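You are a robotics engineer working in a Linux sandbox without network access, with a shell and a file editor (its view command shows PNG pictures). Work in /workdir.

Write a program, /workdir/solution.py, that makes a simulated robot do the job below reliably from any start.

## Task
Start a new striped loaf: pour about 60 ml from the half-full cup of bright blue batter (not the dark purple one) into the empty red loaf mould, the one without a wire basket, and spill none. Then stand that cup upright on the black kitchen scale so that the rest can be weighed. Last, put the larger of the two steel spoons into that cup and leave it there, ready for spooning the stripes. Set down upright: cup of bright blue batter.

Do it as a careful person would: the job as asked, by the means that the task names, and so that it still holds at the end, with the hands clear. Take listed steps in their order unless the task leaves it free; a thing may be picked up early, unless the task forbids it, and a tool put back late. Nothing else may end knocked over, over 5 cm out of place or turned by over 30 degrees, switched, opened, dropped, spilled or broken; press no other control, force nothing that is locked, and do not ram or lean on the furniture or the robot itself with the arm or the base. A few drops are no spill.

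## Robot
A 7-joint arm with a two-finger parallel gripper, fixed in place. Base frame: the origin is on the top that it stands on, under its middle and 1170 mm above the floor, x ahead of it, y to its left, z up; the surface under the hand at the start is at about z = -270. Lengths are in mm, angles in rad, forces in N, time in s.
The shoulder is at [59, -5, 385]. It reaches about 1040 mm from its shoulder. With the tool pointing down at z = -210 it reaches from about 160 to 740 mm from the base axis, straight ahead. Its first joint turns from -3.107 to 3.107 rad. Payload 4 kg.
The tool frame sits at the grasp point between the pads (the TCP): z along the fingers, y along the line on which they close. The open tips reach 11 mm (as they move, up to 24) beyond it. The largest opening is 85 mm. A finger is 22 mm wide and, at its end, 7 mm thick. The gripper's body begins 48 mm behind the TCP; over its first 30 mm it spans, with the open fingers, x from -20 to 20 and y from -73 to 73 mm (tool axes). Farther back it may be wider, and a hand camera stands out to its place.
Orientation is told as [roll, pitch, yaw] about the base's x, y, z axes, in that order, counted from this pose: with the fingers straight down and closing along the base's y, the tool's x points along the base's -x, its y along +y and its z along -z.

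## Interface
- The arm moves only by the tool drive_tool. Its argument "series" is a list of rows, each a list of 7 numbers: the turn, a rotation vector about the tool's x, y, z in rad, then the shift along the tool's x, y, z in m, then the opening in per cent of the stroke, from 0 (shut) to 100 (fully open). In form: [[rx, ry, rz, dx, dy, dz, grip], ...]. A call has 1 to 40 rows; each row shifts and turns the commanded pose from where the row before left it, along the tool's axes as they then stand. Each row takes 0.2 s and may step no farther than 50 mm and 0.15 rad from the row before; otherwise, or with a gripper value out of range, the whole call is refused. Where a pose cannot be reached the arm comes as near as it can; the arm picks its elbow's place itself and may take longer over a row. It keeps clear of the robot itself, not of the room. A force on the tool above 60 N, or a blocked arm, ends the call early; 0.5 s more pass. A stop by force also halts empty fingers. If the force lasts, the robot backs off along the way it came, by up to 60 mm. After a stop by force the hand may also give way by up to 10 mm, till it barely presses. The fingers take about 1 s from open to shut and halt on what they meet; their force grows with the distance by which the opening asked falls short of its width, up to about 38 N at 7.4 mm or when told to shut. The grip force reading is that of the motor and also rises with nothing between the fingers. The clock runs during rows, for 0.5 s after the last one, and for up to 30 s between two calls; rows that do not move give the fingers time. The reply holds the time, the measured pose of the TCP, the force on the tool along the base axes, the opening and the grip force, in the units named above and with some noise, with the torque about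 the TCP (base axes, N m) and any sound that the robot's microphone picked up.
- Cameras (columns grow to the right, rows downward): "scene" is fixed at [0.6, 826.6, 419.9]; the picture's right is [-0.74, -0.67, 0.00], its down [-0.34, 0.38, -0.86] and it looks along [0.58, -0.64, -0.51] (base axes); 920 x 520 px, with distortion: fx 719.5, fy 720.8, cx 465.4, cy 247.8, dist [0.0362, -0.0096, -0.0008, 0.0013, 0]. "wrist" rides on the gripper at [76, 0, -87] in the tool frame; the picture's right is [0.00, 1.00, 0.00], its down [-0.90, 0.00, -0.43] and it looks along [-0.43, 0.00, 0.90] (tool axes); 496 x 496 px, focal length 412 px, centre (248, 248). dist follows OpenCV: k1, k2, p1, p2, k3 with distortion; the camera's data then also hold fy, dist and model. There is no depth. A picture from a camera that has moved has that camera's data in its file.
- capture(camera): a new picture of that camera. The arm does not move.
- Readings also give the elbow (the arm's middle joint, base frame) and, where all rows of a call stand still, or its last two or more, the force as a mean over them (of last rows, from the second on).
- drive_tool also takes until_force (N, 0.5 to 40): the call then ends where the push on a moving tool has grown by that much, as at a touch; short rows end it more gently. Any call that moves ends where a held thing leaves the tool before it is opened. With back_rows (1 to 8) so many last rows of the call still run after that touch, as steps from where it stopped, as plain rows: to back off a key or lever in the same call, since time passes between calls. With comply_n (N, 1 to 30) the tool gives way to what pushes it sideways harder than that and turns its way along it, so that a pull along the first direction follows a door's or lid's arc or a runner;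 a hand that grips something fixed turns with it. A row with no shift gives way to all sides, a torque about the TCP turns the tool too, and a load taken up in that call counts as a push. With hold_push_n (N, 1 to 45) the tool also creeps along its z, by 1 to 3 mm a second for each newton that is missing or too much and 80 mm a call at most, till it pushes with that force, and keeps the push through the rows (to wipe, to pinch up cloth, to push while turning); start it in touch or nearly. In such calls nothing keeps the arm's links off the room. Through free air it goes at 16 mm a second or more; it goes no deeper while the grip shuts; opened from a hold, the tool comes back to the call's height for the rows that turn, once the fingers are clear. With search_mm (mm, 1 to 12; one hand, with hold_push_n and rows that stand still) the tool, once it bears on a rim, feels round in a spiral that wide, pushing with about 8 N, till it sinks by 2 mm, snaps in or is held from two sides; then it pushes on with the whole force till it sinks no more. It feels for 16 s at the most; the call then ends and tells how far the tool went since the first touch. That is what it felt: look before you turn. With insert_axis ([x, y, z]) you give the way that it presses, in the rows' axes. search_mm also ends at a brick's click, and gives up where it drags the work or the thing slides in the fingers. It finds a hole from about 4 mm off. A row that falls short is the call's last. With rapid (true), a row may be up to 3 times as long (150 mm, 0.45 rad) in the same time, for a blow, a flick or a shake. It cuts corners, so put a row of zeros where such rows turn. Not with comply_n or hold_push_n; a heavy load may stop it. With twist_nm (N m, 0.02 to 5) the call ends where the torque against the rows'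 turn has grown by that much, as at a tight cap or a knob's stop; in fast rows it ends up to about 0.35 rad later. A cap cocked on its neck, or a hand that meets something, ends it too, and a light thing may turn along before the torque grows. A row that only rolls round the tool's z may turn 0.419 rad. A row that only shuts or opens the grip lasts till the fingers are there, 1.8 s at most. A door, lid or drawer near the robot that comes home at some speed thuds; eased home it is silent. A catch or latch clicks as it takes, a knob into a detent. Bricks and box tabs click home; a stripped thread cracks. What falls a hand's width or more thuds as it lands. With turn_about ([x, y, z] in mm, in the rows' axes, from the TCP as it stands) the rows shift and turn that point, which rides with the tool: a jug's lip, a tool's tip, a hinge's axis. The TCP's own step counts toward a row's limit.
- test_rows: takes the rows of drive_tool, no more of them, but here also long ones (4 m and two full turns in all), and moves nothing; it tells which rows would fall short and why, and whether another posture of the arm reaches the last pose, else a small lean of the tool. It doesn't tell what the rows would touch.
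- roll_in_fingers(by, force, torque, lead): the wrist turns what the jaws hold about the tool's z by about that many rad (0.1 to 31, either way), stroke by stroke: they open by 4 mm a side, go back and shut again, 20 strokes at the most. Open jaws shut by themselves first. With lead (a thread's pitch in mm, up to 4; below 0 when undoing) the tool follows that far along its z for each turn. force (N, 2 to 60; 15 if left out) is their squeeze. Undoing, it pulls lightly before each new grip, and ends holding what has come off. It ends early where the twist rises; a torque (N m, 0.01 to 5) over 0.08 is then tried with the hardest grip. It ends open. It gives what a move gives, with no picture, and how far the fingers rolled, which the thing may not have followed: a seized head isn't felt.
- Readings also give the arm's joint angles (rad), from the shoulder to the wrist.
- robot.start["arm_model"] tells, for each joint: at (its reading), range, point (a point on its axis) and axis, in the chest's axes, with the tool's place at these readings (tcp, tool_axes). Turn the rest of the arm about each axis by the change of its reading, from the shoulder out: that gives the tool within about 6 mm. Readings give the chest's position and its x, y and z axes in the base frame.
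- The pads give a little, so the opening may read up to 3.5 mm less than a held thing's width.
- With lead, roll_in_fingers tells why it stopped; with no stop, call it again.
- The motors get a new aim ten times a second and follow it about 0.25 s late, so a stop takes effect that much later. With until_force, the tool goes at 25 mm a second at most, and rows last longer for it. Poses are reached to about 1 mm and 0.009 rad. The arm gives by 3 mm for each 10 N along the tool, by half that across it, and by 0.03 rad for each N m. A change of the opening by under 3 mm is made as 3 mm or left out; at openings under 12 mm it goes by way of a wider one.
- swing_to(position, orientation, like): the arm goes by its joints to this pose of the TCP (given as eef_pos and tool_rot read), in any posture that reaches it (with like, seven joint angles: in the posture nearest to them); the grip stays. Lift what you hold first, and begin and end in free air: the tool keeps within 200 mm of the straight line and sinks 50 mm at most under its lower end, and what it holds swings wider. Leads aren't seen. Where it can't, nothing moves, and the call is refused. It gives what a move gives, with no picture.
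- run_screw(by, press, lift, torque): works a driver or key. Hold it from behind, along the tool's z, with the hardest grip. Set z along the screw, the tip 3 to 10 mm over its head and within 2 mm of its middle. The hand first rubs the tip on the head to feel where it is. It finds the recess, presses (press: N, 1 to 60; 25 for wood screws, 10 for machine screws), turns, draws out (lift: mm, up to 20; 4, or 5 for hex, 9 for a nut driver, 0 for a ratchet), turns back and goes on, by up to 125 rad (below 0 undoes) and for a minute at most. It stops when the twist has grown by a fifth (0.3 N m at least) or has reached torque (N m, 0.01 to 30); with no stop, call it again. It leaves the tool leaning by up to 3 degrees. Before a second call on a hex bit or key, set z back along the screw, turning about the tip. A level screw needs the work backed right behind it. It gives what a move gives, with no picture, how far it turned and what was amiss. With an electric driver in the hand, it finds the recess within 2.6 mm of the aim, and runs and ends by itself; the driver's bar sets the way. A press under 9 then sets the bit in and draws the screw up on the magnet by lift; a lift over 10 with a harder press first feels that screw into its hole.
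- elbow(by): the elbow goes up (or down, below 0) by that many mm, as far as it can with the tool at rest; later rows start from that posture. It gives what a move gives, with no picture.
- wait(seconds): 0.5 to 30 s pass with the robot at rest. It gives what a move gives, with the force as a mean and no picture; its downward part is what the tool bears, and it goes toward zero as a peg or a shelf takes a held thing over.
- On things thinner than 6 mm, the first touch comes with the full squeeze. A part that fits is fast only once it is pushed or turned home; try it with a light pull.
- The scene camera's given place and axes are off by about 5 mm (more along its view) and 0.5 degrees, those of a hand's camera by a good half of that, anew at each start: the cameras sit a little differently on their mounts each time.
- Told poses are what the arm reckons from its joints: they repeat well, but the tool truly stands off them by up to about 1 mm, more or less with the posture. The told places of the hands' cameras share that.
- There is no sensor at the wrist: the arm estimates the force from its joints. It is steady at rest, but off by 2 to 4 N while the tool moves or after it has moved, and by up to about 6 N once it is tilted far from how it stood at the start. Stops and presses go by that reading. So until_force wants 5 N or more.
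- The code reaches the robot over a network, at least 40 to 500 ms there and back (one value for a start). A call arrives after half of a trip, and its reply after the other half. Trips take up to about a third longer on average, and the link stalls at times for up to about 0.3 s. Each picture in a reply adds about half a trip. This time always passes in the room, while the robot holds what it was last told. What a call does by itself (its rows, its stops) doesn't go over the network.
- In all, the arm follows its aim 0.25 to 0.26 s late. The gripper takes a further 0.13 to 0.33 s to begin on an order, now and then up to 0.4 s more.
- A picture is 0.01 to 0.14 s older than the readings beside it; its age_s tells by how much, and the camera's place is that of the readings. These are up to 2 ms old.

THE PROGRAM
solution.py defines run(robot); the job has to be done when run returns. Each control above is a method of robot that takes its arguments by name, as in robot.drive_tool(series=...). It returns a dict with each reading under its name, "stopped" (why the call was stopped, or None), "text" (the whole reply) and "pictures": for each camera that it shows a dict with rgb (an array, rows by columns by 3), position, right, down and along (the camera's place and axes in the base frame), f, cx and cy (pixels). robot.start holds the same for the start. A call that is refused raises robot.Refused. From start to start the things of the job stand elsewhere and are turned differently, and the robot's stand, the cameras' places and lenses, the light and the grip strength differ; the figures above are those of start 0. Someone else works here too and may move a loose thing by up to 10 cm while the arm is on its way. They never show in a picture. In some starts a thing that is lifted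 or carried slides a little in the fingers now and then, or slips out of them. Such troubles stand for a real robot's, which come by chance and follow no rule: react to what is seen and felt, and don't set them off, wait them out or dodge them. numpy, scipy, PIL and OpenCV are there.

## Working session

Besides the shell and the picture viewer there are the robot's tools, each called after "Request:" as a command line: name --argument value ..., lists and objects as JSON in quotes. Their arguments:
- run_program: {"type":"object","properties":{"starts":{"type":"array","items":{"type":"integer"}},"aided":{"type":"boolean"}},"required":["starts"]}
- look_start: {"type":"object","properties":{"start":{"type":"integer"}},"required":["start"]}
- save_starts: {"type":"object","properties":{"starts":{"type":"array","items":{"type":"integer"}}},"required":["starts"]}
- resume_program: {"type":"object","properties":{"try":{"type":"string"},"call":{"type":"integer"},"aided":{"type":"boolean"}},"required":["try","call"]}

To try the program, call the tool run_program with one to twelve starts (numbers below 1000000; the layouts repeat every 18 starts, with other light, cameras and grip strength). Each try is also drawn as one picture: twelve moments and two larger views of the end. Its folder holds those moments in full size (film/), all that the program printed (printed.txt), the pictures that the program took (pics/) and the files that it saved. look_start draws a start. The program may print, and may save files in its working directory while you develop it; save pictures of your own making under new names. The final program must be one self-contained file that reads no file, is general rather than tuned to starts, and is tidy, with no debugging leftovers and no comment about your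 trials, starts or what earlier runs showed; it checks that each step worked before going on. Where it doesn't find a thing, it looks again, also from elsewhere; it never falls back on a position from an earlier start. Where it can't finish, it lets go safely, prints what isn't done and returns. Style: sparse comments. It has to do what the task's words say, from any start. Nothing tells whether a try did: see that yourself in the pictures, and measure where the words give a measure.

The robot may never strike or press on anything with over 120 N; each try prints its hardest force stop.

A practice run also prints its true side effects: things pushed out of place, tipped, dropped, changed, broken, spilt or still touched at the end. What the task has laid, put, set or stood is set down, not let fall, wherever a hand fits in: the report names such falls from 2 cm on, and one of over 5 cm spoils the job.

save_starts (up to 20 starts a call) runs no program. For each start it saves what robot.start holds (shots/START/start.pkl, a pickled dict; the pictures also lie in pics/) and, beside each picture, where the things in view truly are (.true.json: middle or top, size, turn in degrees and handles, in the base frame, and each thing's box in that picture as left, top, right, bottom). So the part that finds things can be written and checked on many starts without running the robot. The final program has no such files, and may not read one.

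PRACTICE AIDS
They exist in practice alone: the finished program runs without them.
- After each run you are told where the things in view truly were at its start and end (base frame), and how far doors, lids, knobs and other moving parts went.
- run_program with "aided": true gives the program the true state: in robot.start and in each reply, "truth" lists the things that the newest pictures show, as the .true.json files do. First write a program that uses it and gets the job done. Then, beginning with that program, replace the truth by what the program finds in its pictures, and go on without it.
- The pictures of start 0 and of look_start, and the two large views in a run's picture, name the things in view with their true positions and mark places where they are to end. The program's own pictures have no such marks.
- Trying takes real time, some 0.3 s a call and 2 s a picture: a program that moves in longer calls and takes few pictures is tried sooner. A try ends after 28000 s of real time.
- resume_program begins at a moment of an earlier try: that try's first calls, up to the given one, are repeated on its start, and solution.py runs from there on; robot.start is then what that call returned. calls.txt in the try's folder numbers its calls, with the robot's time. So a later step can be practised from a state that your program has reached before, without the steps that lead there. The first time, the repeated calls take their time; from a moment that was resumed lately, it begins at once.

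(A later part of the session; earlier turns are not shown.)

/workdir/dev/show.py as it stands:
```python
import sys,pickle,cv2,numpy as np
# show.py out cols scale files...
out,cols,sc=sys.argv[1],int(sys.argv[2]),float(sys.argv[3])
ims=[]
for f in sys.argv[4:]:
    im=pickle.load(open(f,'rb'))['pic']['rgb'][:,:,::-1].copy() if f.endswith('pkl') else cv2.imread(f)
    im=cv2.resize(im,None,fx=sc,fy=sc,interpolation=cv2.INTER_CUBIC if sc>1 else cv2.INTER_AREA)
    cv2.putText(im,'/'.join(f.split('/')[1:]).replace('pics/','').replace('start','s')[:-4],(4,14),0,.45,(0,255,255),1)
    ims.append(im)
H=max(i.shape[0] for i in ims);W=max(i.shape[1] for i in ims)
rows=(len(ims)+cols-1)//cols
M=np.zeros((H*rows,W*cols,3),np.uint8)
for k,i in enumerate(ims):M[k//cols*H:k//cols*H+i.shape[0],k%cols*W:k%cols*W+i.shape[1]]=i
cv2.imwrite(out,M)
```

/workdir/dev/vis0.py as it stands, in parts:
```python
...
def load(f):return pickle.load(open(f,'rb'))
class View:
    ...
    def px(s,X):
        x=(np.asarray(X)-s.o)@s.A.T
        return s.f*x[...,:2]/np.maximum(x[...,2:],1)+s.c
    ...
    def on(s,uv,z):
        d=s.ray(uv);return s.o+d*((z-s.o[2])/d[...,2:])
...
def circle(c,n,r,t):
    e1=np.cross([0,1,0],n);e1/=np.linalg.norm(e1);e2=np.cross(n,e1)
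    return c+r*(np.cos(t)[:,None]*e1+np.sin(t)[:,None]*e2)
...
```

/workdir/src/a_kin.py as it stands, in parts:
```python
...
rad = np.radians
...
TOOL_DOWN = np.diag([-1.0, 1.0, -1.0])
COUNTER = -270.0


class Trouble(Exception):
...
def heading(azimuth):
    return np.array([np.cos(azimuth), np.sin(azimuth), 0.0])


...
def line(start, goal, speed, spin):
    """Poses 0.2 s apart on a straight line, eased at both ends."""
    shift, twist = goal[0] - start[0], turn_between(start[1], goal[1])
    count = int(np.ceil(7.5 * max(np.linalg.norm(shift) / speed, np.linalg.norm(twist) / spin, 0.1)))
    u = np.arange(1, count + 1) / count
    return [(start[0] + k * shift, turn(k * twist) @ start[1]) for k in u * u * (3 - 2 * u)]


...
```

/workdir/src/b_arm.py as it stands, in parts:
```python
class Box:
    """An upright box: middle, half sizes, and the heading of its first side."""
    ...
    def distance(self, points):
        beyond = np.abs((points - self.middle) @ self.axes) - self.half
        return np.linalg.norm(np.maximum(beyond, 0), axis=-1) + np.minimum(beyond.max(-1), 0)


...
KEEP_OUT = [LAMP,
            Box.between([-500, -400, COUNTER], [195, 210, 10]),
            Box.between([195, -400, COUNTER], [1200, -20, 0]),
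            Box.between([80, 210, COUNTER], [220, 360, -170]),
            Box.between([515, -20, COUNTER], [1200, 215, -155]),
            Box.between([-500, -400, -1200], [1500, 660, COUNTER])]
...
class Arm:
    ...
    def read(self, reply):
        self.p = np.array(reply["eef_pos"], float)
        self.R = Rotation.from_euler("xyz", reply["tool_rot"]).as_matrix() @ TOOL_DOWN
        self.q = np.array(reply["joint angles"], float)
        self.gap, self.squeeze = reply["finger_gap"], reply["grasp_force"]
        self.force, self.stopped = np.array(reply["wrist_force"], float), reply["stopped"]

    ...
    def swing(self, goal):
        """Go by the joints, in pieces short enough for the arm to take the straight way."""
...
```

Request:
run_program --starts '[0,13,15,8]'

```text
start 0: the program ran to its end; ended at 31 s after 15 calls; force stops 0; side effects: none; picture: runs/013_start0/film.png
truly, at the start (base frame, mm): cup of blue batter middle [441.0, 386.0, -220.0], turned -55.0 degrees; empty loaf mould middle [711.0, 326.0, -222.0], turned 172.0 degrees; kitchen scale pan top [420.0, 182.0, -251.0], turned 180.0 degrees; spoon middle [688.0, 529.0, -261.0], turned -154.0 degrees; rainbow soap loaf middle [750.0, 134.0, -218.0]; wire basket middle [752.0, 135.0, -213.0], turned -169.0 degrees; loaf mould middle [750.0, 135.0, -217.0], turned -169.0 degrees; cup of green batter middle [880.0, 10.0, -220.0], turned 180.0 degrees; cup of purple batter middle [780.0, -115.0, -220.0], turned -165.0 degrees; cup of orange batter middle [675.0, -100.0, -220.0], turned 170.0 degrees; alcohol spray trigger middle [454.0, -150.0, -90.0], turned to -0.0 degrees (shut 0.0, open 20.0); cup of yellow batter middle [570.0, -125.0, -220.0], turned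 -175.0 degrees
truly, at the end (base frame, mm): cup of blue batter middle [441.0, 386.0, -220.0], turned -55.0 degrees; empty loaf mould middle [711.0, 326.0, -222.0], turned 172.0 degrees; kitchen scale pan top [420.0, 182.0, -251.0], turned 180.0 degrees; spoon middle [688.0, 529.0, -261.0], turned -154.0 degrees; kitchen scale tare button middle [365.0, 286.0, -251.0], slid to -0.0 (shut 0.0, open 2.0); empty mixing cup middle [175.0, 280.0, -220.0], turned 180.0 degrees; swirl stick middle [275.0, 220.0, -267.0], turned -89.0 degrees; kitchen scale middle [420.0, 200.0, -260.0], turned 180.0 degrees
truly, parts that move: alcohol spray trigger turns from 0 (shut) to 20 (open) degrees: -0 at the start, -0 to -0 on the way, -0 at the end; kitchen scale tare button slides from 0 (shut) to 2 (open) mm: -0 at the start, -0 to -0 on the way, -0 at the end; microwave door turns from 0 (shut) to 100 (open) degrees: 0 at the start, 0 to 0 on the way, 0 at the end
30.6

start 13: the program ran to its end; ended at 27 s after 14 calls; force stops 0; side effects: none; picture: runs/013_start13/film.png
truly, at the start (base frame, mm): cup of blue batter middle [452.0, 382.0, -220.0], turned 77.0 degrees; empty loaf mould middle [747.0, 318.0, -222.0], turned -8.0 degrees; kitchen scale pan top [420.0, 182.0, -251.0], turned 180.0 degrees; spoon middle [497.0, 532.0, -261.0], turned -138.0 degrees; lid middle [390.0, 20.0, -161.0], turned 170.0 degrees; alcohol spray trigger middle [454.0, -150.0, -90.0], turned to -0.0 degrees (shut 0.0, open 20.0); bottle of patchouli oil middle [390.0, 20.0, -213.0], turned 170.0 degrees; kitchen roll middle [280.0, -150.0, -155.0], turned 180.0 degrees; alcohol spray middle [428.0, -135.0, -158.0], turned 150.0 degrees; microwave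 plug middle [355.0, -241.0, -100.0], turned 180.0 degrees; teaspoon middle [485.0, 79.0, -263.0], turned -99.0 degrees; kitchen scale middle [420.0, 200.0, -260.0], turned 180.0 degrees; kitchen scale tare button middle [365.0, 286.0, -251.0], slid to -0.0 (shut 0.0, open 2.0); swirl stick middle [275.0, 220.0, -267.0], turned -89.0 degrees; microwave door middle [16.0, 142.0, -129.0], turned to 0.0 degrees (shut 0.0, open 100.0); cup of yellow batter middle [570.0, -125.0, -220.0], turned -175.0 degrees
truly, at the end (base frame, mm): cup of blue batter middle [452.0, 382.0, -220.0], turned 77.0 degrees; empty loaf mould middle [747.0, 318.0, -222.0], turned -8.0 degrees; kitchen scale pan top [420.0, 182.0, -251.0], turned 180.0 degrees; spoon middle [497.0, 532.0, -261.0], turned -138.0 degrees; kitchen scale tare button middle [365.0, 286.0, -251.0], slid to -0.0 (shut 0.0, open 2.0); empty mixing cup middle [175.0, 280.0, -220.0], turned 180.0 degrees; swirl stick middle [275.0, 220.0, -267.0], turned -89.0 degrees; kitchen scale middle [420.0, 200.0, -260.0], turned 180.0 degrees
truly, parts that move: alcohol spray trigger turns from 0 (shut) to 20 (open) degrees: -0 at the start, -0 to -0 on the way, -0 at the end; kitchen scale tare button slides from 0 (shut) to 2 (open) mm: -0 at the start, -0 to -0 on the way, -0 at the end; microwave door turns from 0 (shut) to 100 (open) degrees: 0 at the start, 0 to 0 on the way, 0 at the end
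26.7

start 15: the program ran to its end; ended at 37 s after 16 calls; force stops 0; side effects: none; picture: runs/013_start15/film.png
truly, at the start (base frame, mm): cup of blue batter middle [500.0, 370.0, -220.0], turned 180.0 degrees; empty loaf mould middle [717.0, 359.0, -222.0], turned 178.0 degrees; kitchen scale pan top [420.0, 182.0, -251.0], turned 180.0 degrees; spoon middle [530.0, 564.0, -261.0], turned -23.0 degrees; lid middle [390.0, 20.0, -161.0], turned 170.0 degrees; kitchen scale tare button middle [365.0, 286.0, -251.0], slid to -0.0 (shut 0.0, open 2.0); kitchen scale middle [420.0, 200.0, -260.0], turned 180.0 degrees; bottle of patchouli oil middle [390.0, 20.0, -213.0], turned 170.0 degrees; swirl stick middle [275.0, 220.0, -267.0], turned -89.0 degrees; empty mixing cup middle [175.0, 280.0, -220.0], turned 180.0 degrees; teaspoon middle [485.0, 80.0, -263.0], turned -99.0 degrees; alcohol spray trigger middle [454.0, -150.0, -90.0], turned to -0.0 degrees (shut 0.0, open 20.0)
truly, at the end (base frame, mm): cup of blue batter middle [500.0, 370.0, -220.0], turned 180.0 degrees; empty loaf mould middle [717.0, 359.0, -222.0], turned 178.0 degrees; kitchen scale pan top [420.0, 182.0, -251.0], turned 180.0 degrees; spoon middle [530.0, 564.0, -261.0], turned -23.0 degrees; kitchen scale tare button middle [365.0, 286.0, -251.0], slid to -0.0 (shut 0.0, open 2.0); empty mixing cup middle [175.0, 280.0, -220.0], turned 180.0 degrees; swirl stick middle [275.0, 220.0, -267.0], turned -89.0 degrees; kitchen scale middle [420.0, 200.0, -260.0], turned 180.0 degrees
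truly, parts that move: kitchen scale tare button slides from 0 (shut) to 2 (open) mm: -0 at the start, -0 to -0 on the way, -0 at the end; alcohol spray trigger turns from 0 (shut) to 20 (open) degrees: -0 at the start, -0 to -0 on the way, -0 at the end; microwave door turns from 0 (shut) to 100 (open) degrees: 0 at the start, 0 to 0 on the way, 0 at the end
36.0

start 8: the program ran to its end; ended at 30 s after 15 calls; force stops 0; side effects: none; picture: runs/013_start8/film.png
truly, at the start (base frame, mm): cup of blue batter middle [456.0, 434.0, -220.0], turned -147.0 degrees; empty loaf mould middle [700.0, 420.0, -222.0], turned 180.0 degrees; kitchen scale pan top [370.0, 232.0, -251.0], turned 180.0 degrees; spoon middle [447.0, 564.0, -261.0], turned 169.0 degrees; rainbow soap loaf middle [700.0, 184.0, -218.0]; wire basket middle [702.0, 185.0, -213.0], turned -169.0 degrees; loaf mould middle [700.0, 185.0, -217.0], turned -169.0 degrees; cup of green batter middle [830.0, 60.0, -220.0], turned 180.0 degrees; cup of purple batter middle [730.0, -65.0, -220.0], turned -165.0 degrees; cup of orange batter middle [625.0, -50.0, -220.0], turned 170.0 degrees
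truly, at the end (base frame, mm): cup of blue batter middle [456.0, 434.0, -220.0], turned -147.0 degrees; empty loaf mould middle [700.0, 420.0, -222.0], turned 180.0 degrees; kitchen scale pan top [370.0, 232.0, -251.0], turned 180.0 degrees; spoon middle [447.0, 564.0, -261.0], turned 169.0 degrees; kitchen scale tare button middle [315.0, 336.0, -251.0], slid to -0.0 (shut 0.0, open 2.0); empty mixing cup middle [125.0, 330.0, -220.0], turned 180.0 degrees; swirl stick middle [225.0, 270.0, -267.0], turned -89.0 degrees; kitchen scale middle [370.0, 250.0, -260.0], turned 180.0 degrees
truly, parts that move: alcohol spray trigger turns from 0 (shut) to 20 (open) degrees: -0 at the start, -0 to -0 on the way, -0 at the end; kitchen scale tare button slides from 0 (shut) to 2 (open) mm: -0 at the start, -0 to -0 on the way, -0 at the end; microwave door turns from 0 (shut) to 100 (open) degrees: 0 at the start, 0 to 0 on the way, 0 at the end
28.6
```

```bash
cd /workdir && python3 dev/show.py dev/v.png 4 0.8 runs/013_start{0,13,15,8}/0[0-3]_run_w.pkl
```

```text
(no output)
```

View /workdir/dev/v.png

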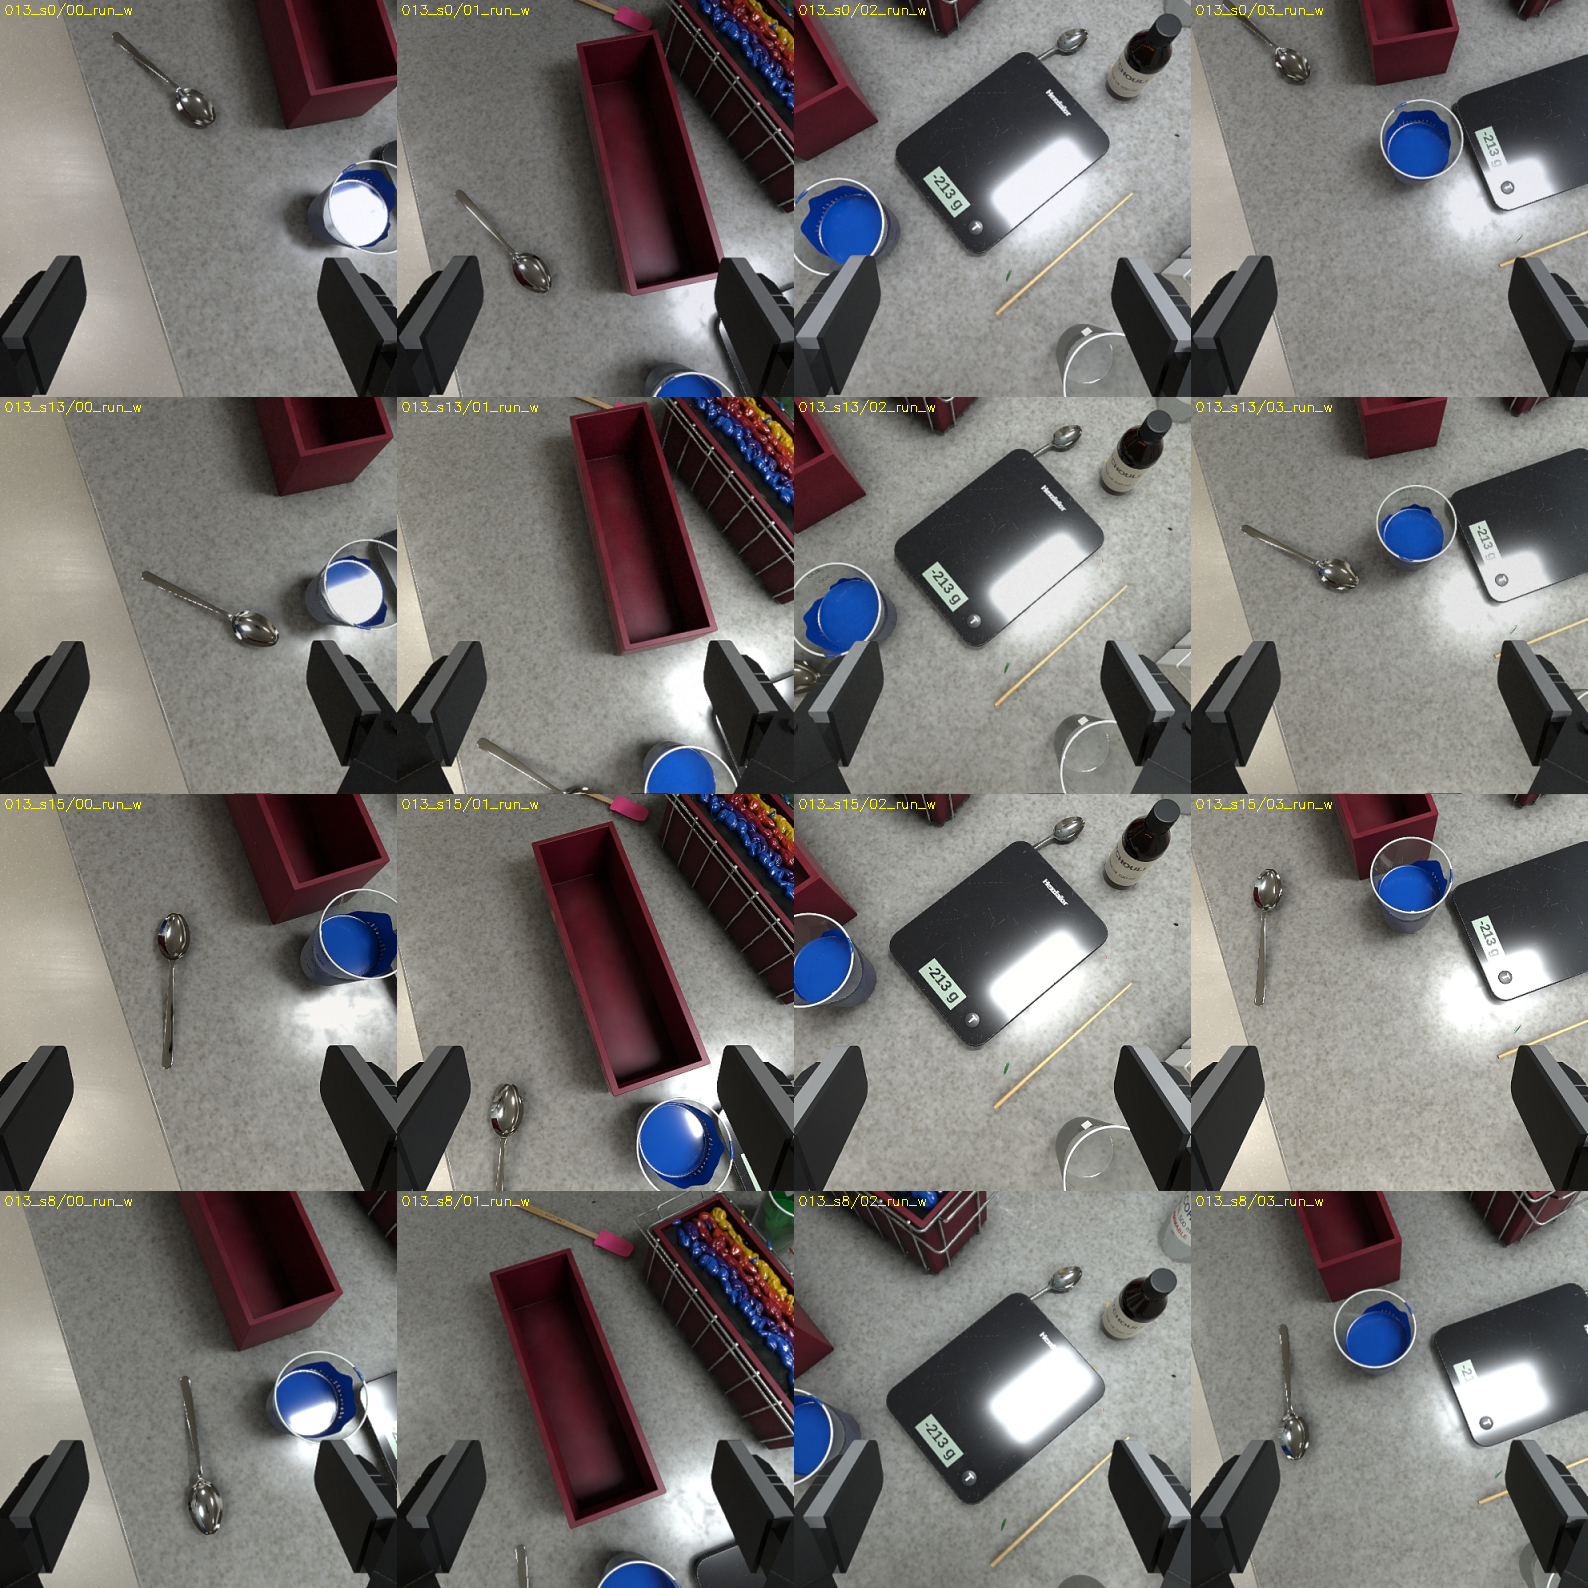

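```bash
cd /workdir && cat > dev/f1.py <<'E'
exec(open('dev/vis0.py').read())
import glob
out=[]
for d in ['013_start0','013_start13','013_start15','013_start8','011_start12']:
    fs=sorted(glob.glob(f'runs/{d}/0*_w.pkl'));D=[load(f) for f in fs]
    m=np.max([x['pic']['rgb'] for x in D],0)
    o=cv2.resize(np.hstack([m[295:496,0:140],m[295:496,356:]]),None,fx=2,fy=2,interpolation=cv2.INTER_CUBIC)
    v=View(D[0]['pic'])
    for X in [(x,y,z) for x in(-11,11) for y in(-42.5,42.5,-49.5,49.5) for z in (11,-26)]:
        u=v.px(D[0]['p']+D[0]['R']@X);u=u-[216*(u[0]>248),295]
        cv2.circle(o,tuple((u*2+.5).astype(int).tolist()),2,(255,0,0),-1)
    out.append(o)
    # plane-based height error
    sift=cv2.SIFT_create(contrastThreshold=.008);K=[sift.detectAndCompute(cv2.cvtColor(x['pic']['rgb'],7),None) for x in D];M=[]
    for i in range(len(D)):
        for j in range(i):
            mm=[a for a,b in cv2.BFMatcher().knnMatch(K[i][1],K[j][1],k=2) if a.distance<.8*b.distance]
            A=np.array([K[i][0][a.queryIdx].pt for a in mm]);B=np.array([K[j][0][a.trainIdx].pt for a in mm])
            ok=np.linalg.norm(View(D[i]['pic']).on(A,-270)-View(D[j]['pic']).on(B,-270),axis=1)<12
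            M.append((i,j,A[ok],B[ok]))
    def vw(k,x):
        v=View(D[k]['pic']);v.o=v.o+x[:3]@v.A;v.A=Rot.from_rotvec(x[3:6]/400).as_matrix()@v.A;return v
    def res(x):return np.r_[np.concatenate([(vw(i,x).on(A,-270)-vw(j,x).on(B,-270))[:,:2].ravel() for i,j,A,B in M if len(A)]),x*[.3,.3,.1,.5,.5,.5]]
    r=least_squares(res,np.zeros(6),loss='cauchy',f_scale=.7)
    print(d,sum(len(m[2]) for m in M),r.x,np.median(np.abs(r.fun)).round(2))
out.append(out[0]*0)
cv2.imwrite('dev/v.png',np.vstack([np.hstack(out[:3]),np.hstack(out[3:])])[:,:,::-1])
E
python3 dev/f1.py
```

```text
013_start0 2522 [-1.07 -1.28  2.54 -0.15  2.35  2.39] 0.24
013_start13 1802 [-0.27  1.54 -5.58  0.98  0.14 -1.09] 0.23
013_start15 2539 [ 1.37  2.14 10.03 -0.36 -0.81 -0.99] 0.16
013_start8 2949 [-2.59  0.21 -0.08  1.13 -0.45 -0.06] 0.27
011_start12 674 [-1.25 -5.01 -2.27  0.44 -1.35 -2.34] 0.35
```

View /workdir/dev/v.png

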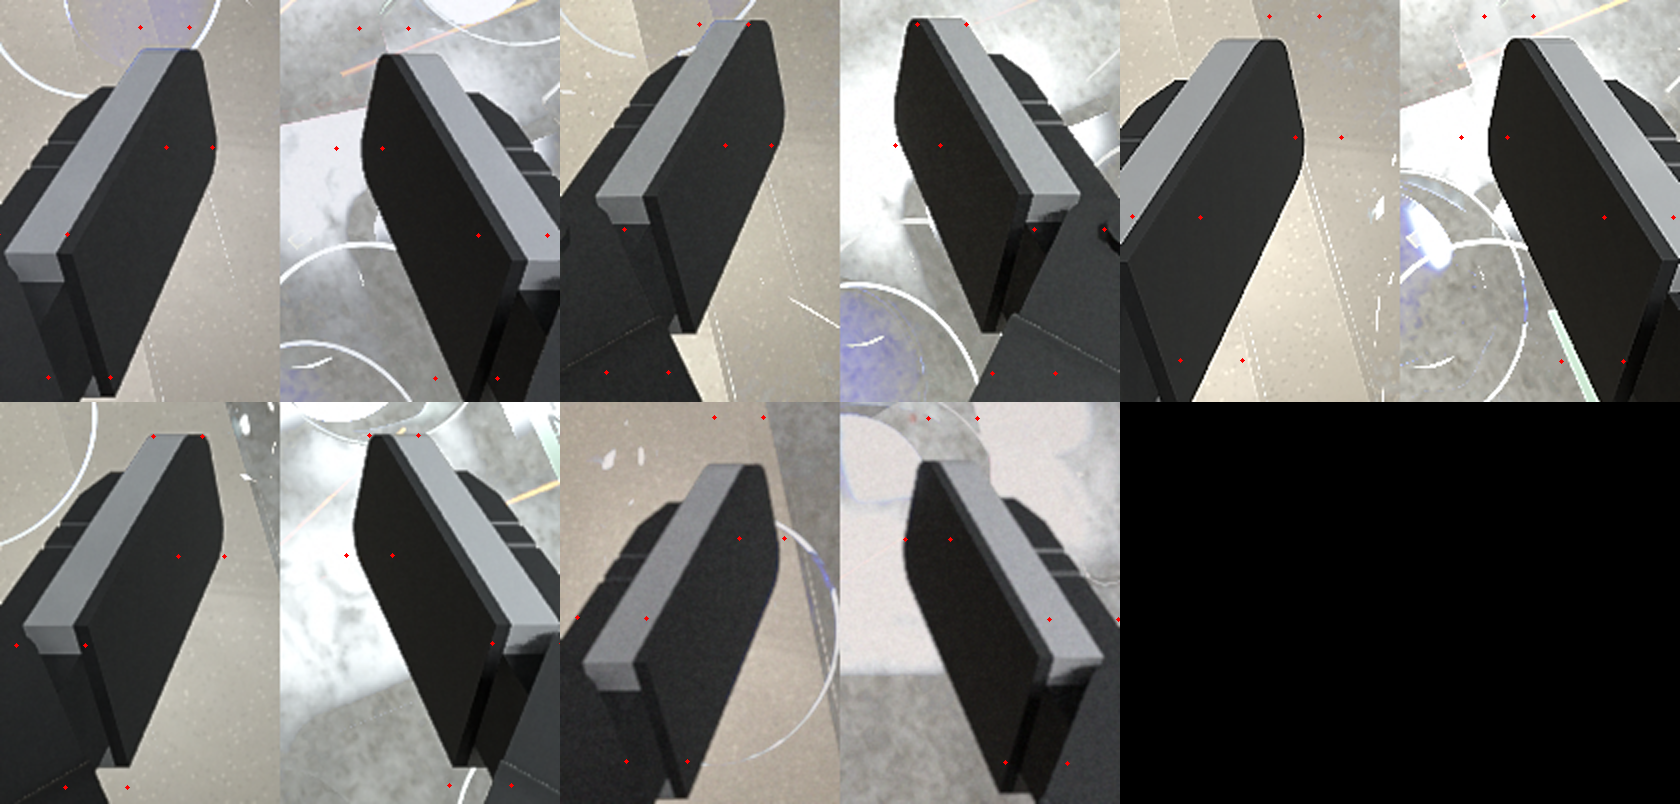

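```bash
cd /workdir
cat dev/g2.py; cat > src/c_see.py <<'E'


CELL = 2.0
GRID = np.stack(np.meshgrid(np.arange(150, 1050, CELL), np.arange(-50, 750, CELL)), -1)


def at_height(xy, z):
    return np.concatenate([xy, np.full_like(xy[..., :1], z)], -1)


class View:
    """A picture with its camera; what the hand hides of it is masked."""

    def __init__(self, picture, hand, mount=np.zeros(3)):
        self.rgb = cv2.GaussianBlur(picture["rgb"].astype(np.float32), (0, 0), 0.7)
        self.axes = np.array([picture["right"], picture["down"], picture["along"]], float)
        self.origin = np.array(picture["position"], float) + mount @ self.axes
        self.focal = np.array([picture["f"], picture.get("fy", picture["f"])])
        self.centre = np.array([picture["cx"], picture["cy"]]) - 0.5
        self.dist = picture.get("dist")
        self.p, self.R = hand
        self.clear = np.ones(self.rgb.shape[:2], np.float32)

    def pixels(self, points):
        local = (points - self.origin) @ self.axes.T
        flat = np.clip(local[..., :2] / np.maximum(local[..., 2:], 1), -3, 3)
        if self.dist is not None:
            r2 = np.minimum((flat ** 2).sum(-1, keepdims=True), 1.2)
            flat = flat * (1 + self.dist[0] * r2 + self.dist[1] * r2 ** 2)
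        return self.focal * flat + self.centre

    def rays(self, pixels):
        flat = (pixels - self.centre) / self.focal
        return np.concatenate([flat, np.ones_like(flat[..., :1])], -1) @ self.axes

    def hide(self, points):
        hull = cv2.convexHull(self.pixels(points).astype(np.int32))
        cv2.fillConvexPoly(self.clear, hull, 0)

    def sample(self, image, points):
        return pick(image, self.pixels(points))

    def map(self, image, z):
        """The image as it would lie on the level plane z; zero where unseen."""
        return cv2.remap(image * self.clear, self.pixels(at_height(GRID, z)).astype(np.float32), None, cv2.INTER_LINEAR)

    def redness(self):
        r, g, b = cv2.split(cv2.GaussianBlur(self.rgb, (0, 0), 1))
        return np.clip(((r - np.maximum(g, b)) / (r + 8) - 0.22) * 12, -1, 1)

    def blueness(self):
        r, g, b = cv2.split(self.rgb)
        return np.clip(np.minimum((b - np.maximum(r, g)) / (b + 20) - 0.25, (g - r) / (b + 20) - 0.08) * 15, -1, 1)

    def counter_grey(self):
        """Brightness of the bare counter."""
        grey = self.rgb.mean(2)
        plain = (np.ptp(self.rgb, axis=2) < 0.15 * grey) & (self.clear > 0)
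        return np.percentile(grey[plain], 60) if plain.any() else 128.0

    def glare(self):
        return self.rgb.min(2) > min(1.3 * self.counter_grey(), 215)


def pick(image, pixels):
    return map_coordinates(image, [pixels[..., 1], pixels[..., 0]], order=1)


def find_mount(views):
    """Offset of the hand camera from its told place, from the outline of the open fingers."""
    view = views[0]
    light = np.log(np.max([v.rgb.mean(2) for v in views], 0) + 20)
    outline = np.vstack([np.linspace([6, 0, 11], [-5, 0, 11], 8), np.linspace([-11, 0, 2], [-11, 0, -16], 8)])
    free, pad = (np.vstack([outline + [0, side * y, 0] for side in (-1, 1)]) @ view.R.T + view.p for y in (42.1, 42.9))

    def contrast(offsets):
        shift = (offsets @ view.axes)[..., None, :]
        return (view.sample(light, free - shift) - view.sample(light, pad - shift)).mean(-1)

    offsets = np.mgrid[-8:8.1:0.5, -9:9.1:0.75, -20:20.1:1].reshape(3, -1).T
    return minimize(lambda x: -contrast(x), offsets[contrast(offsets).argmax()], method="Nelder-Mead").x


def match(evidence, parts, reach, yaws):
    """Place, heading and score where the weakest part of a shape fits a map best.

    Each part gives its outline's signed distance and the width of the empty band round it.
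    """
    x, y = np.meshgrid(*[np.arange(-(reach // CELL), reach // CELL + 1) * CELL] * 2)
    seen = np.argwhere(evidence != 0)
    if not len(seen):
        return GRID[0, 0], 0.0, -1.0
    window = tuple(slice(low, high + 1) for low, high in zip(seen.min(0), seen.max(0)))

    def best(yaw):
        u, v = x * np.cos(yaw) + y * np.sin(yaw), y * np.cos(yaw) - x * np.sin(yaw)
        scores = [cv2.filter2D(evidence[window], -1, part.astype(np.float32), borderType=cv2.BORDER_CONSTANT)
                  for part in parts(u, v)]
        score = 0.5 * np.min(scores, 0) + 0.5 * np.mean(scores, 0)
        return GRID[window].reshape(-1, 2)[score.argmax()], yaw, float(score.max())

    coarse = max(map(best, yaws), key=lambda fit: fit[2])
    if len(yaws) == 1:
        return coarse
    return max(map(best, coarse[1] + (yaws[1] - yaws[0]) * np.linspace(-0.75, 0.75, 7)), key=lambda fit: fit[2])


def contrast_mask(inside, around):
    """Weights for the mean over one area less the mean over another."""
    return inside / inside.sum() - around / around.sum()


def outlined(distance, band):
    return contrast_mask(distance < 0, (distance >= 0) & (distance < band))


def find_mould(views):
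    """The empty mould is red all over, both at the height of its rim and of its foot."""
    reds = [(view, view.redness()) for view in views]
    maps = [np.minimum(view.map(red, MOULD_TOP), view.map(red, COUNTER + 5)) for view, red in reds]
    evidence = np.clip(sum(maps), -1, 1)
    xy, yaw, score = match(evidence, lambda u, v: [outlined(np.maximum(abs(u) - 154, abs(v) - 52), 12)], 180,
                           rad(np.arange(-90, 90, 6)))
    return Box([*xy, (COUNTER + MOULD_TOP) / 2], [154, 52, (MOULD_TOP - COUNTER) / 2], yaw), score / 2


def find_scale(views):
    """The scale is a black slab with a pale display near one end; its heading points to that end."""
    maps = []
    for view in views:
        r, g, b = cv2.split(view.rgb)
        dark = np.clip((0.62 - view.rgb.mean(2) / view.counter_grey()) * 8, -1, 1)
        dark[view.glare() | (view.redness() > 0) | (view.blueness() > 0)] = -1e-3
        display = np.clip(((g - (r + b) / 2) / (g + 20) - 0.05) * 30, 0, 1)
        maps.append([view.map(dark, PAN_TOP), view.map(display, PAN_TOP)])
    dark, display = np.clip(np.sum(maps, 0), -1, 1)

    def body(u, v):
        return [outlined(np.hypot(np.maximum(abs(u) - 92, 0), np.maximum(abs(v) - 67, 0)) - 18, 12)]

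    xy, yaw, score = match(dark, body, 156, rad(np.arange(0, 180, 6)))
    slab = Box([*xy, (COUNTER + PAN_TOP) / 2], [110, 85, (PAN_TOP - COUNTER) / 2], yaw)
    ahead = (GRID - xy) @ heading(yaw)[:2]
    if (display * ahead)[slab.distance(at_height(GRID, PAN_TOP - 1)) < 0].sum() < 0:
        slab = Box(slab.middle, slab.half, yaw + np.pi)
    return slab, score / 2


def find_spoon(view, boxes=()):
    """The large spoon stands out from the counter by its bowl and all along its long handle."""
    seen = view.map(np.ones_like(view.clear), SPOON_LEVEL)
    for box in boxes:
        seen[box.distance(at_height(GRID, box.middle[2])) < 2] = 0
    grey = np.log(view.rgb.mean(2) + 10)
    size = int(75 * view.focal[0] / np.linalg.norm(view.origin[2] - COUNTER) / 2) * 2 + 1
    ground = np.log(cv2.medianBlur(view.rgb.mean(2).astype(np.uint8), min(size, 201)) + 10.0).astype(np.float32)
    marks = np.clip(np.abs(grey - ground) / 0.3, 0.01, 1) * (view.redness() < 0) * (view.blueness() < 0)

    def parts(u, v):
        bowl = (np.hypot((u - 64) / 30, v / 19.5) - 1) * 22
        shaft = [contrast_mask(span & (abs(v) < half), span & (abs(v) > half + 1) & (abs(v) < half + 10))
                 for span, half in (((u > -45) & (u < 25), 4.5), ((u > -94) & (u <= -45), 5.5))]
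        tip = contrast_mask((abs(v) < 5) & (abs(u + 85) < 9), (abs(v) < 7) & (abs(u + 107) < 10))
        return [outlined(bowl, 9), shaft[0], 0.6 * shaft[1] + 0.4 * tip]

    return match(view.map(marks.astype(np.float32), SPOON_LEVEL) * seen, parts, 120, rad(np.arange(-180, 180, 5)))
E
python3 - <<'E'
s=open('/workdir/src/a_kin.py').read()
s=s.replace("COUNTER = -270.0\n","COUNTER = -270.0\nMOULD_TOP, PAN_TOP, SPOON_LEVEL = COUNTER + 95, COUNTER + 19, COUNTER + 10\n")
open('/workdir/src/a_kin.py','w').write(s)
E
cat > dev/h.py <<'E'
import pickle,json,glob,time,sys,os
for _f in sorted(glob.glob('/workdir/src/[a-d]_*.py')):exec(open(_f).read())
np.set_printoptions(precision=2,suppress=True,linewidth=170)
def load(f):return pickle.load(open(f,'rb'))
def mk(d,mount=np.zeros(3)):
    w=d['pic']['rgb'].shape[1]==496
    v=View(d['pic'],(d['p'],d['R']),mount if w else np.zeros(3))
    if w:
        for side in(-1,1):
            v.hide(d['p']+np.array([[x,side*y,z] for x in(-13,13) for y,z in((d['gap']/2-1,26-d['gap']*.15),(d['gap']/2+12,26-d['gap']*.15),(d['gap']/2-1,-60),(78,-45))])@d['R'].T)
    return v
def truth(s):
    t={}
    for f in glob.glob(f'/workdir/shots/{s%18}/pics/*.true.json'):t.update({x['name']:x for x in json.load(open(f))['things']})
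    return t
def dy(a,b,m=360):return round((np.degrees(a)-b+m/2)%m-m/2,1)
E
cat > dev/f2.py <<'E'
exec(open('dev/h.py').read())
for d in ['013_start0','013_start13','013_start15','013_start8','011_start12']:
    s=int(d.split('start')[1]);t=truth(s)
    D=[load(f) for f in sorted(glob.glob(f'runs/{d}/0*_w.pkl'))]
    t0=time.time();m=find_mount([mk(x) for x in D]);print(d,m,round(time.time()-t0,1),[find_mount([mk(x)]) for x in D])
    V=[mk(x,m) for x in D]+[mk(load(f)) for f in glob.glob(f'runs/{d}/0*_s.pkl')]
    P=np.array(t['kitchen scale pan']['top'][:2])
    for k,v in enumerate(V):
        t0=time.time();b,sc=find_mould([v]);b2,s2=find_scale([v]);xy,yaw,s3=find_spoon(v)
        print(' ',k,'mould',round(sc,2),b.middle[:2]-t['empty loaf mould']['centre'][:2],dy(b.yaw,t['empty loaf mould']['yaw'],180),'scale',round(s2,2),b2.middle[:2]-P-[0,18],dy(b2.yaw,90),'spoon',round(s3,2),xy-t['spoon']['centre'][:2],dy(yaw,t['spoon']['yaw']),round(time.time()-t0,1))
E
python3 dev/f2.py
```

```text
import sys;sys.path.insert(0,'dev')
from vis0 import *
ims=[]
for f in 'lift w0 p0 p30 p40 p46 p50 p54 p58 back w1'.split():
    d=load(f'runs/008_start6/{f}.pkl');v=View(d['pic'])
    a=np.radians(22);R=d['R'];up=R@[np.cos(a),0,-np.sin(a)];fw=R@[np.sin(a),0,np.cos(a)]
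    c,n,pts,q=fit_rim(v,d['p']+up*38+fw*8,up,RR)
    im=cv2.GaussianBlur(v.rgb.astype(np.float32),(0,0),1)
    out=[]
    for lo,hi in ((-110,-60),(-60,-20),(-20,20),(20,60),(60,110)):
        t=np.radians(np.linspace(lo,hi,30));ds=np.arange(20,65,.2)
        P=np.array([[samp(im[...,ch],v.px(shore(c,n,x,t,fw)[0])) for ch in range(3)] for x in ds])
        G=np.linalg.norm(P[4:]-P[:-4],axis=1);G=np.minimum(G,20).mean(1)
        G[ds[2:-2]<RR*np.hypot(n[0],n[1])+3]=0
        x=ds[2:-2][G.argmax()];out.append((round(x,1),round(volume(n,x))))
    print(f,'tilt',np.degrees(np.arccos(n[2])).round(1),[(float(a),b) for a,b in out])
    o=v.rgb[:,:,::-1].copy();o=np.uint8(255*(o/255.)**.6)
    for p in v.px(shore(c,n,out[2][0],np.linspace(-3.14,3.14,60),fw)[0]):cv2.circle(o,tuple(np.round(p).astype(int)),1,(0,255,255),-1)
    for p in v.px(circle(c,n,RR,np.linspace(0,6.28,60))):cv2.circle(o,tuple(np.round(p).astype(int)),1,(0,255,0),-1)
    ims.append(o)
cv2.imwrite('dev/v.png',np.vstack([np.hstack([ims[i] for i in (0,3,5)]),np.hstack([ims[i] for i in (7,8,9)])]))
013_start0 [-1.96 -0.6   3.02] 0.2 [array([-1.91, -0.59,  3.14]), array([-2.17, -0.58,  3.23]), array([-2.25, -0.43,  3.28]), array([-2.54, -0.  ,  3.01])]
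  0 mould 0.35 [-3.  0.] 0.5 scale 0.32 [238. 166.] -93.0 spoon 0.43 [-8.  1.] -3.5 1.2
  1 mould 0.77 [-1. -2.] -1.0 scale 0.32 [250. 136.] 81.0 spoon 0.46 [ 104. -429.] 162.8 1.4
  2 mould 0.24 [-3. -2.] 0.5 scale 0.62 [0. 0.] 1.5 spoon 0.3 [-258. -225.] 151.5 1.2
  3 mould 0.25 [-5.  0.] 0.5 scale 0.45 [0. 8.] 0.0 spoon 0.5 [-8. -3.] -2.2 1.3
  4 mould 0.69 [5. 0.] 0.5 scale 0.52 [-4. 18.] 0.0 spoon 0.47 [-8.  5.] -3.5 1.9
013_start13 [-0.85  2.19 -4.74] 0.2 [array([-0.83,  2.2 , -4.72]), array([-1.02,  2.14, -4.53]), array([-0.95,  2.84, -4.36]), array([-0.95,  2.43, -4.73])]
  0 mould 0.28 [-1.  2.] 0.5 scale 0.29 [250. 142.] -13.5 spoon 0.49 [-1.  2.] -0.8 1.2
  1 mould 0.84 [3. 0.] 0.5 scale 0.34 [288. 130.] 85.5 spoon 0.45 [ 297. -432.] 149.2 1.4
  2 mould 0.19 [-3.  0.] 0.5 scale 0.62 [2. 2.] 1.5 spoon 0.3 [ -67. -226.] 138.0 1.2
  3 mould 0.18 [-103.  -82.] -82.0 scale 0.47 [ 4. 10.] 1.5 spoon 0.42 [-1.  2.] -2.0 1.4
  4 mould 0.76 [1. 0.] 0.5 scale 0.59 [  4. -28.] -90.0 spoon 0.48 [-3. -6.] -2.0 1.9
013_start15 [ 0.84  0.87 11.29] 0.2 [array([ 0.84,  0.85, 11.29]), array([ 0.87,  0.49, 11.02]), array([ 0.47,  1.15, 10.86]), array([ 0.42,  0.54, 10.42])]
  0 mould 0.35 [-1.  3.] 0.5 scale 0.26 [242. 198.] -87.0 spoon 0.4 [0. 4.] 3.0 1.2
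  1 mould 0.91 [1. 1.] 0.5 scale 0.39 [404. 164.] -91.5 spoon 0.4 [ 270. -462.] 34.2 1.5
  2 mould 0.15 [-519.   95.] 53.0 scale 0.62 [0. 2.] 1.5 spoon 0.29 [-100. -256.] 23.0 1.3
  3 mould 0.19 [-331. -265.] -23.5 scale 0.46 [ 0. 12.] 1.5 spoon 0.4 [-4.  2.] 3.0 1.3
  4 mould 0.7 [-5.  9.] 0.5 scale 0.64 [-8. 28.] 1.5 spoon 0.39 [ 124. -422.] 138.0 1.9
013_start8 [-0.31  2.47  0.38] 0.2 [array([-0.3 ,  2.48,  0.43]), array([-0.47,  2.64, -0.33]), array([-0.27,  2.03, -0.34]), array([-0.65,  2.59, -0.26])]
  0 mould 0.49 [0. 2.] 1.5 scale 0.36 [256. 180.] 0.0 spoon 0.46 [1. 4.] -1.5 1.2
  1 mould 0.91 [2. 0.] 0.0 scale 0.36 [436. -48.] 102.0 spoon 0.45 [ 285. -402.] -156.5 1.4
  2 mould 0.16 [-328.   98.] -60.0 scale 0.66 [0. 2.] 0.0 spoon 0.47 [ 193. -332.] -157.8 1.2
  3 mould 0.35 [-2.  6.] 3.0 scale 0.42 [2. 4.] 1.5 spoon 0.43 [-3. -2.] 1.0 1.3
  4 mould 0.18 [-526.  110.] 64.5 scale 0.67 [-2.  4.] 1.5 spoon 0.47 [ 337. -380.] -156.5 1.9
011_start12 [ 0.51 -4.15 -0.56] 0.2 [array([ 0.45, -4.31,  0.  ]), array([ 0.34, -3.52, -1.18]), array([ 0.1 , -3.65, -0.87]), array([ 0.23, -3.41, -1.7 ])]
  0 mould 0.77 [-5.  4.] 0.5 scale 0.27 [244. 226.] -24.0 spoon 0.32 [143. -83.] -14.2 1.2
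  1 mould 0.39 [-1.  6.] 2.0 scale 0.34 [256. 214.] 73.5 spoon 0.31 [-3.  5.] 3.2 1.2
  2 mould 0.18 [-523.  -26.] 77.0 scale 0.65 [0. 4.] 0.0 spoon 0.41 [-195. -313.] 87.0 1.2
  3 mould 0.84 [-1.  2.] 0.5 scale 0.3 [408. 172.] 76.5 spoon 0.44 [ 247. -413.] -166.8 1.2
  4 mould 0.67 [-5.  0.] 0.5 scale 0.61 [-4. 30.] 90.0 spoon 0.38 [ 103. -399.] -169.2 1.7
```

```bash
cd /workdir && sed -i 's/for y in (42.1, 42.9))/for y in (42.4, 43.2))/' src/c_see.py && cat > dev/f3.py <<'E'
exec(open('dev/h.py').read())
out=[]
for d,k in [('013_start0',0),('013_start0',3),('013_start13',0),('013_start13',3),('013_start15',0),('013_start15',3),('013_start8',0),('011_start12',1),('011_start12',0),('013_start0',4),('013_start8',4),('011_start12',4)]:
    s=int(d.split('start')[1]);t=truth(s)
    D=[load(f) for f in sorted(glob.glob(f'runs/{d}/0*_w.pkl'))]
    m=find_mount([mk(x) for x in D]);v=mk(load(glob.glob(f'runs/{d}/0{k}*.pkl')[0]),m)
    c=np.array(t['spoon']['centre'],float);yaw=rad(t['spoon']['yaw'])
    u,w=np.meshgrid(np.arange(-125,125,.5),np.arange(40,-40,-.5))
    P=c+[0,0,1]+u[...,None]*heading(yaw)+w[...,None]*heading(yaw+np.pi/2)
    im=cv2.remap(v.rgb,v.pixels(P).astype(np.float32),None,cv2.INTER_CUBIC).clip(0,255).astype(np.uint8)
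    for x in (-94.5,0,94.5):cv2.line(im,(int((x+125)*2),0),(int((x+125)*2),30),(255,0,0))
    cv2.line(im,(0,80),(30,80),(255,0,0));cv2.line(im,(470,80),(500,80),(255,0,0))
    out.append(im)
cv2.imwrite('dev/v.png',np.vstack([np.hstack(out[i:i+3]) for i in range(0,12,3)])[:,:,::-1])
E
python3 dev/f3.py
```

```text
(no output)
```

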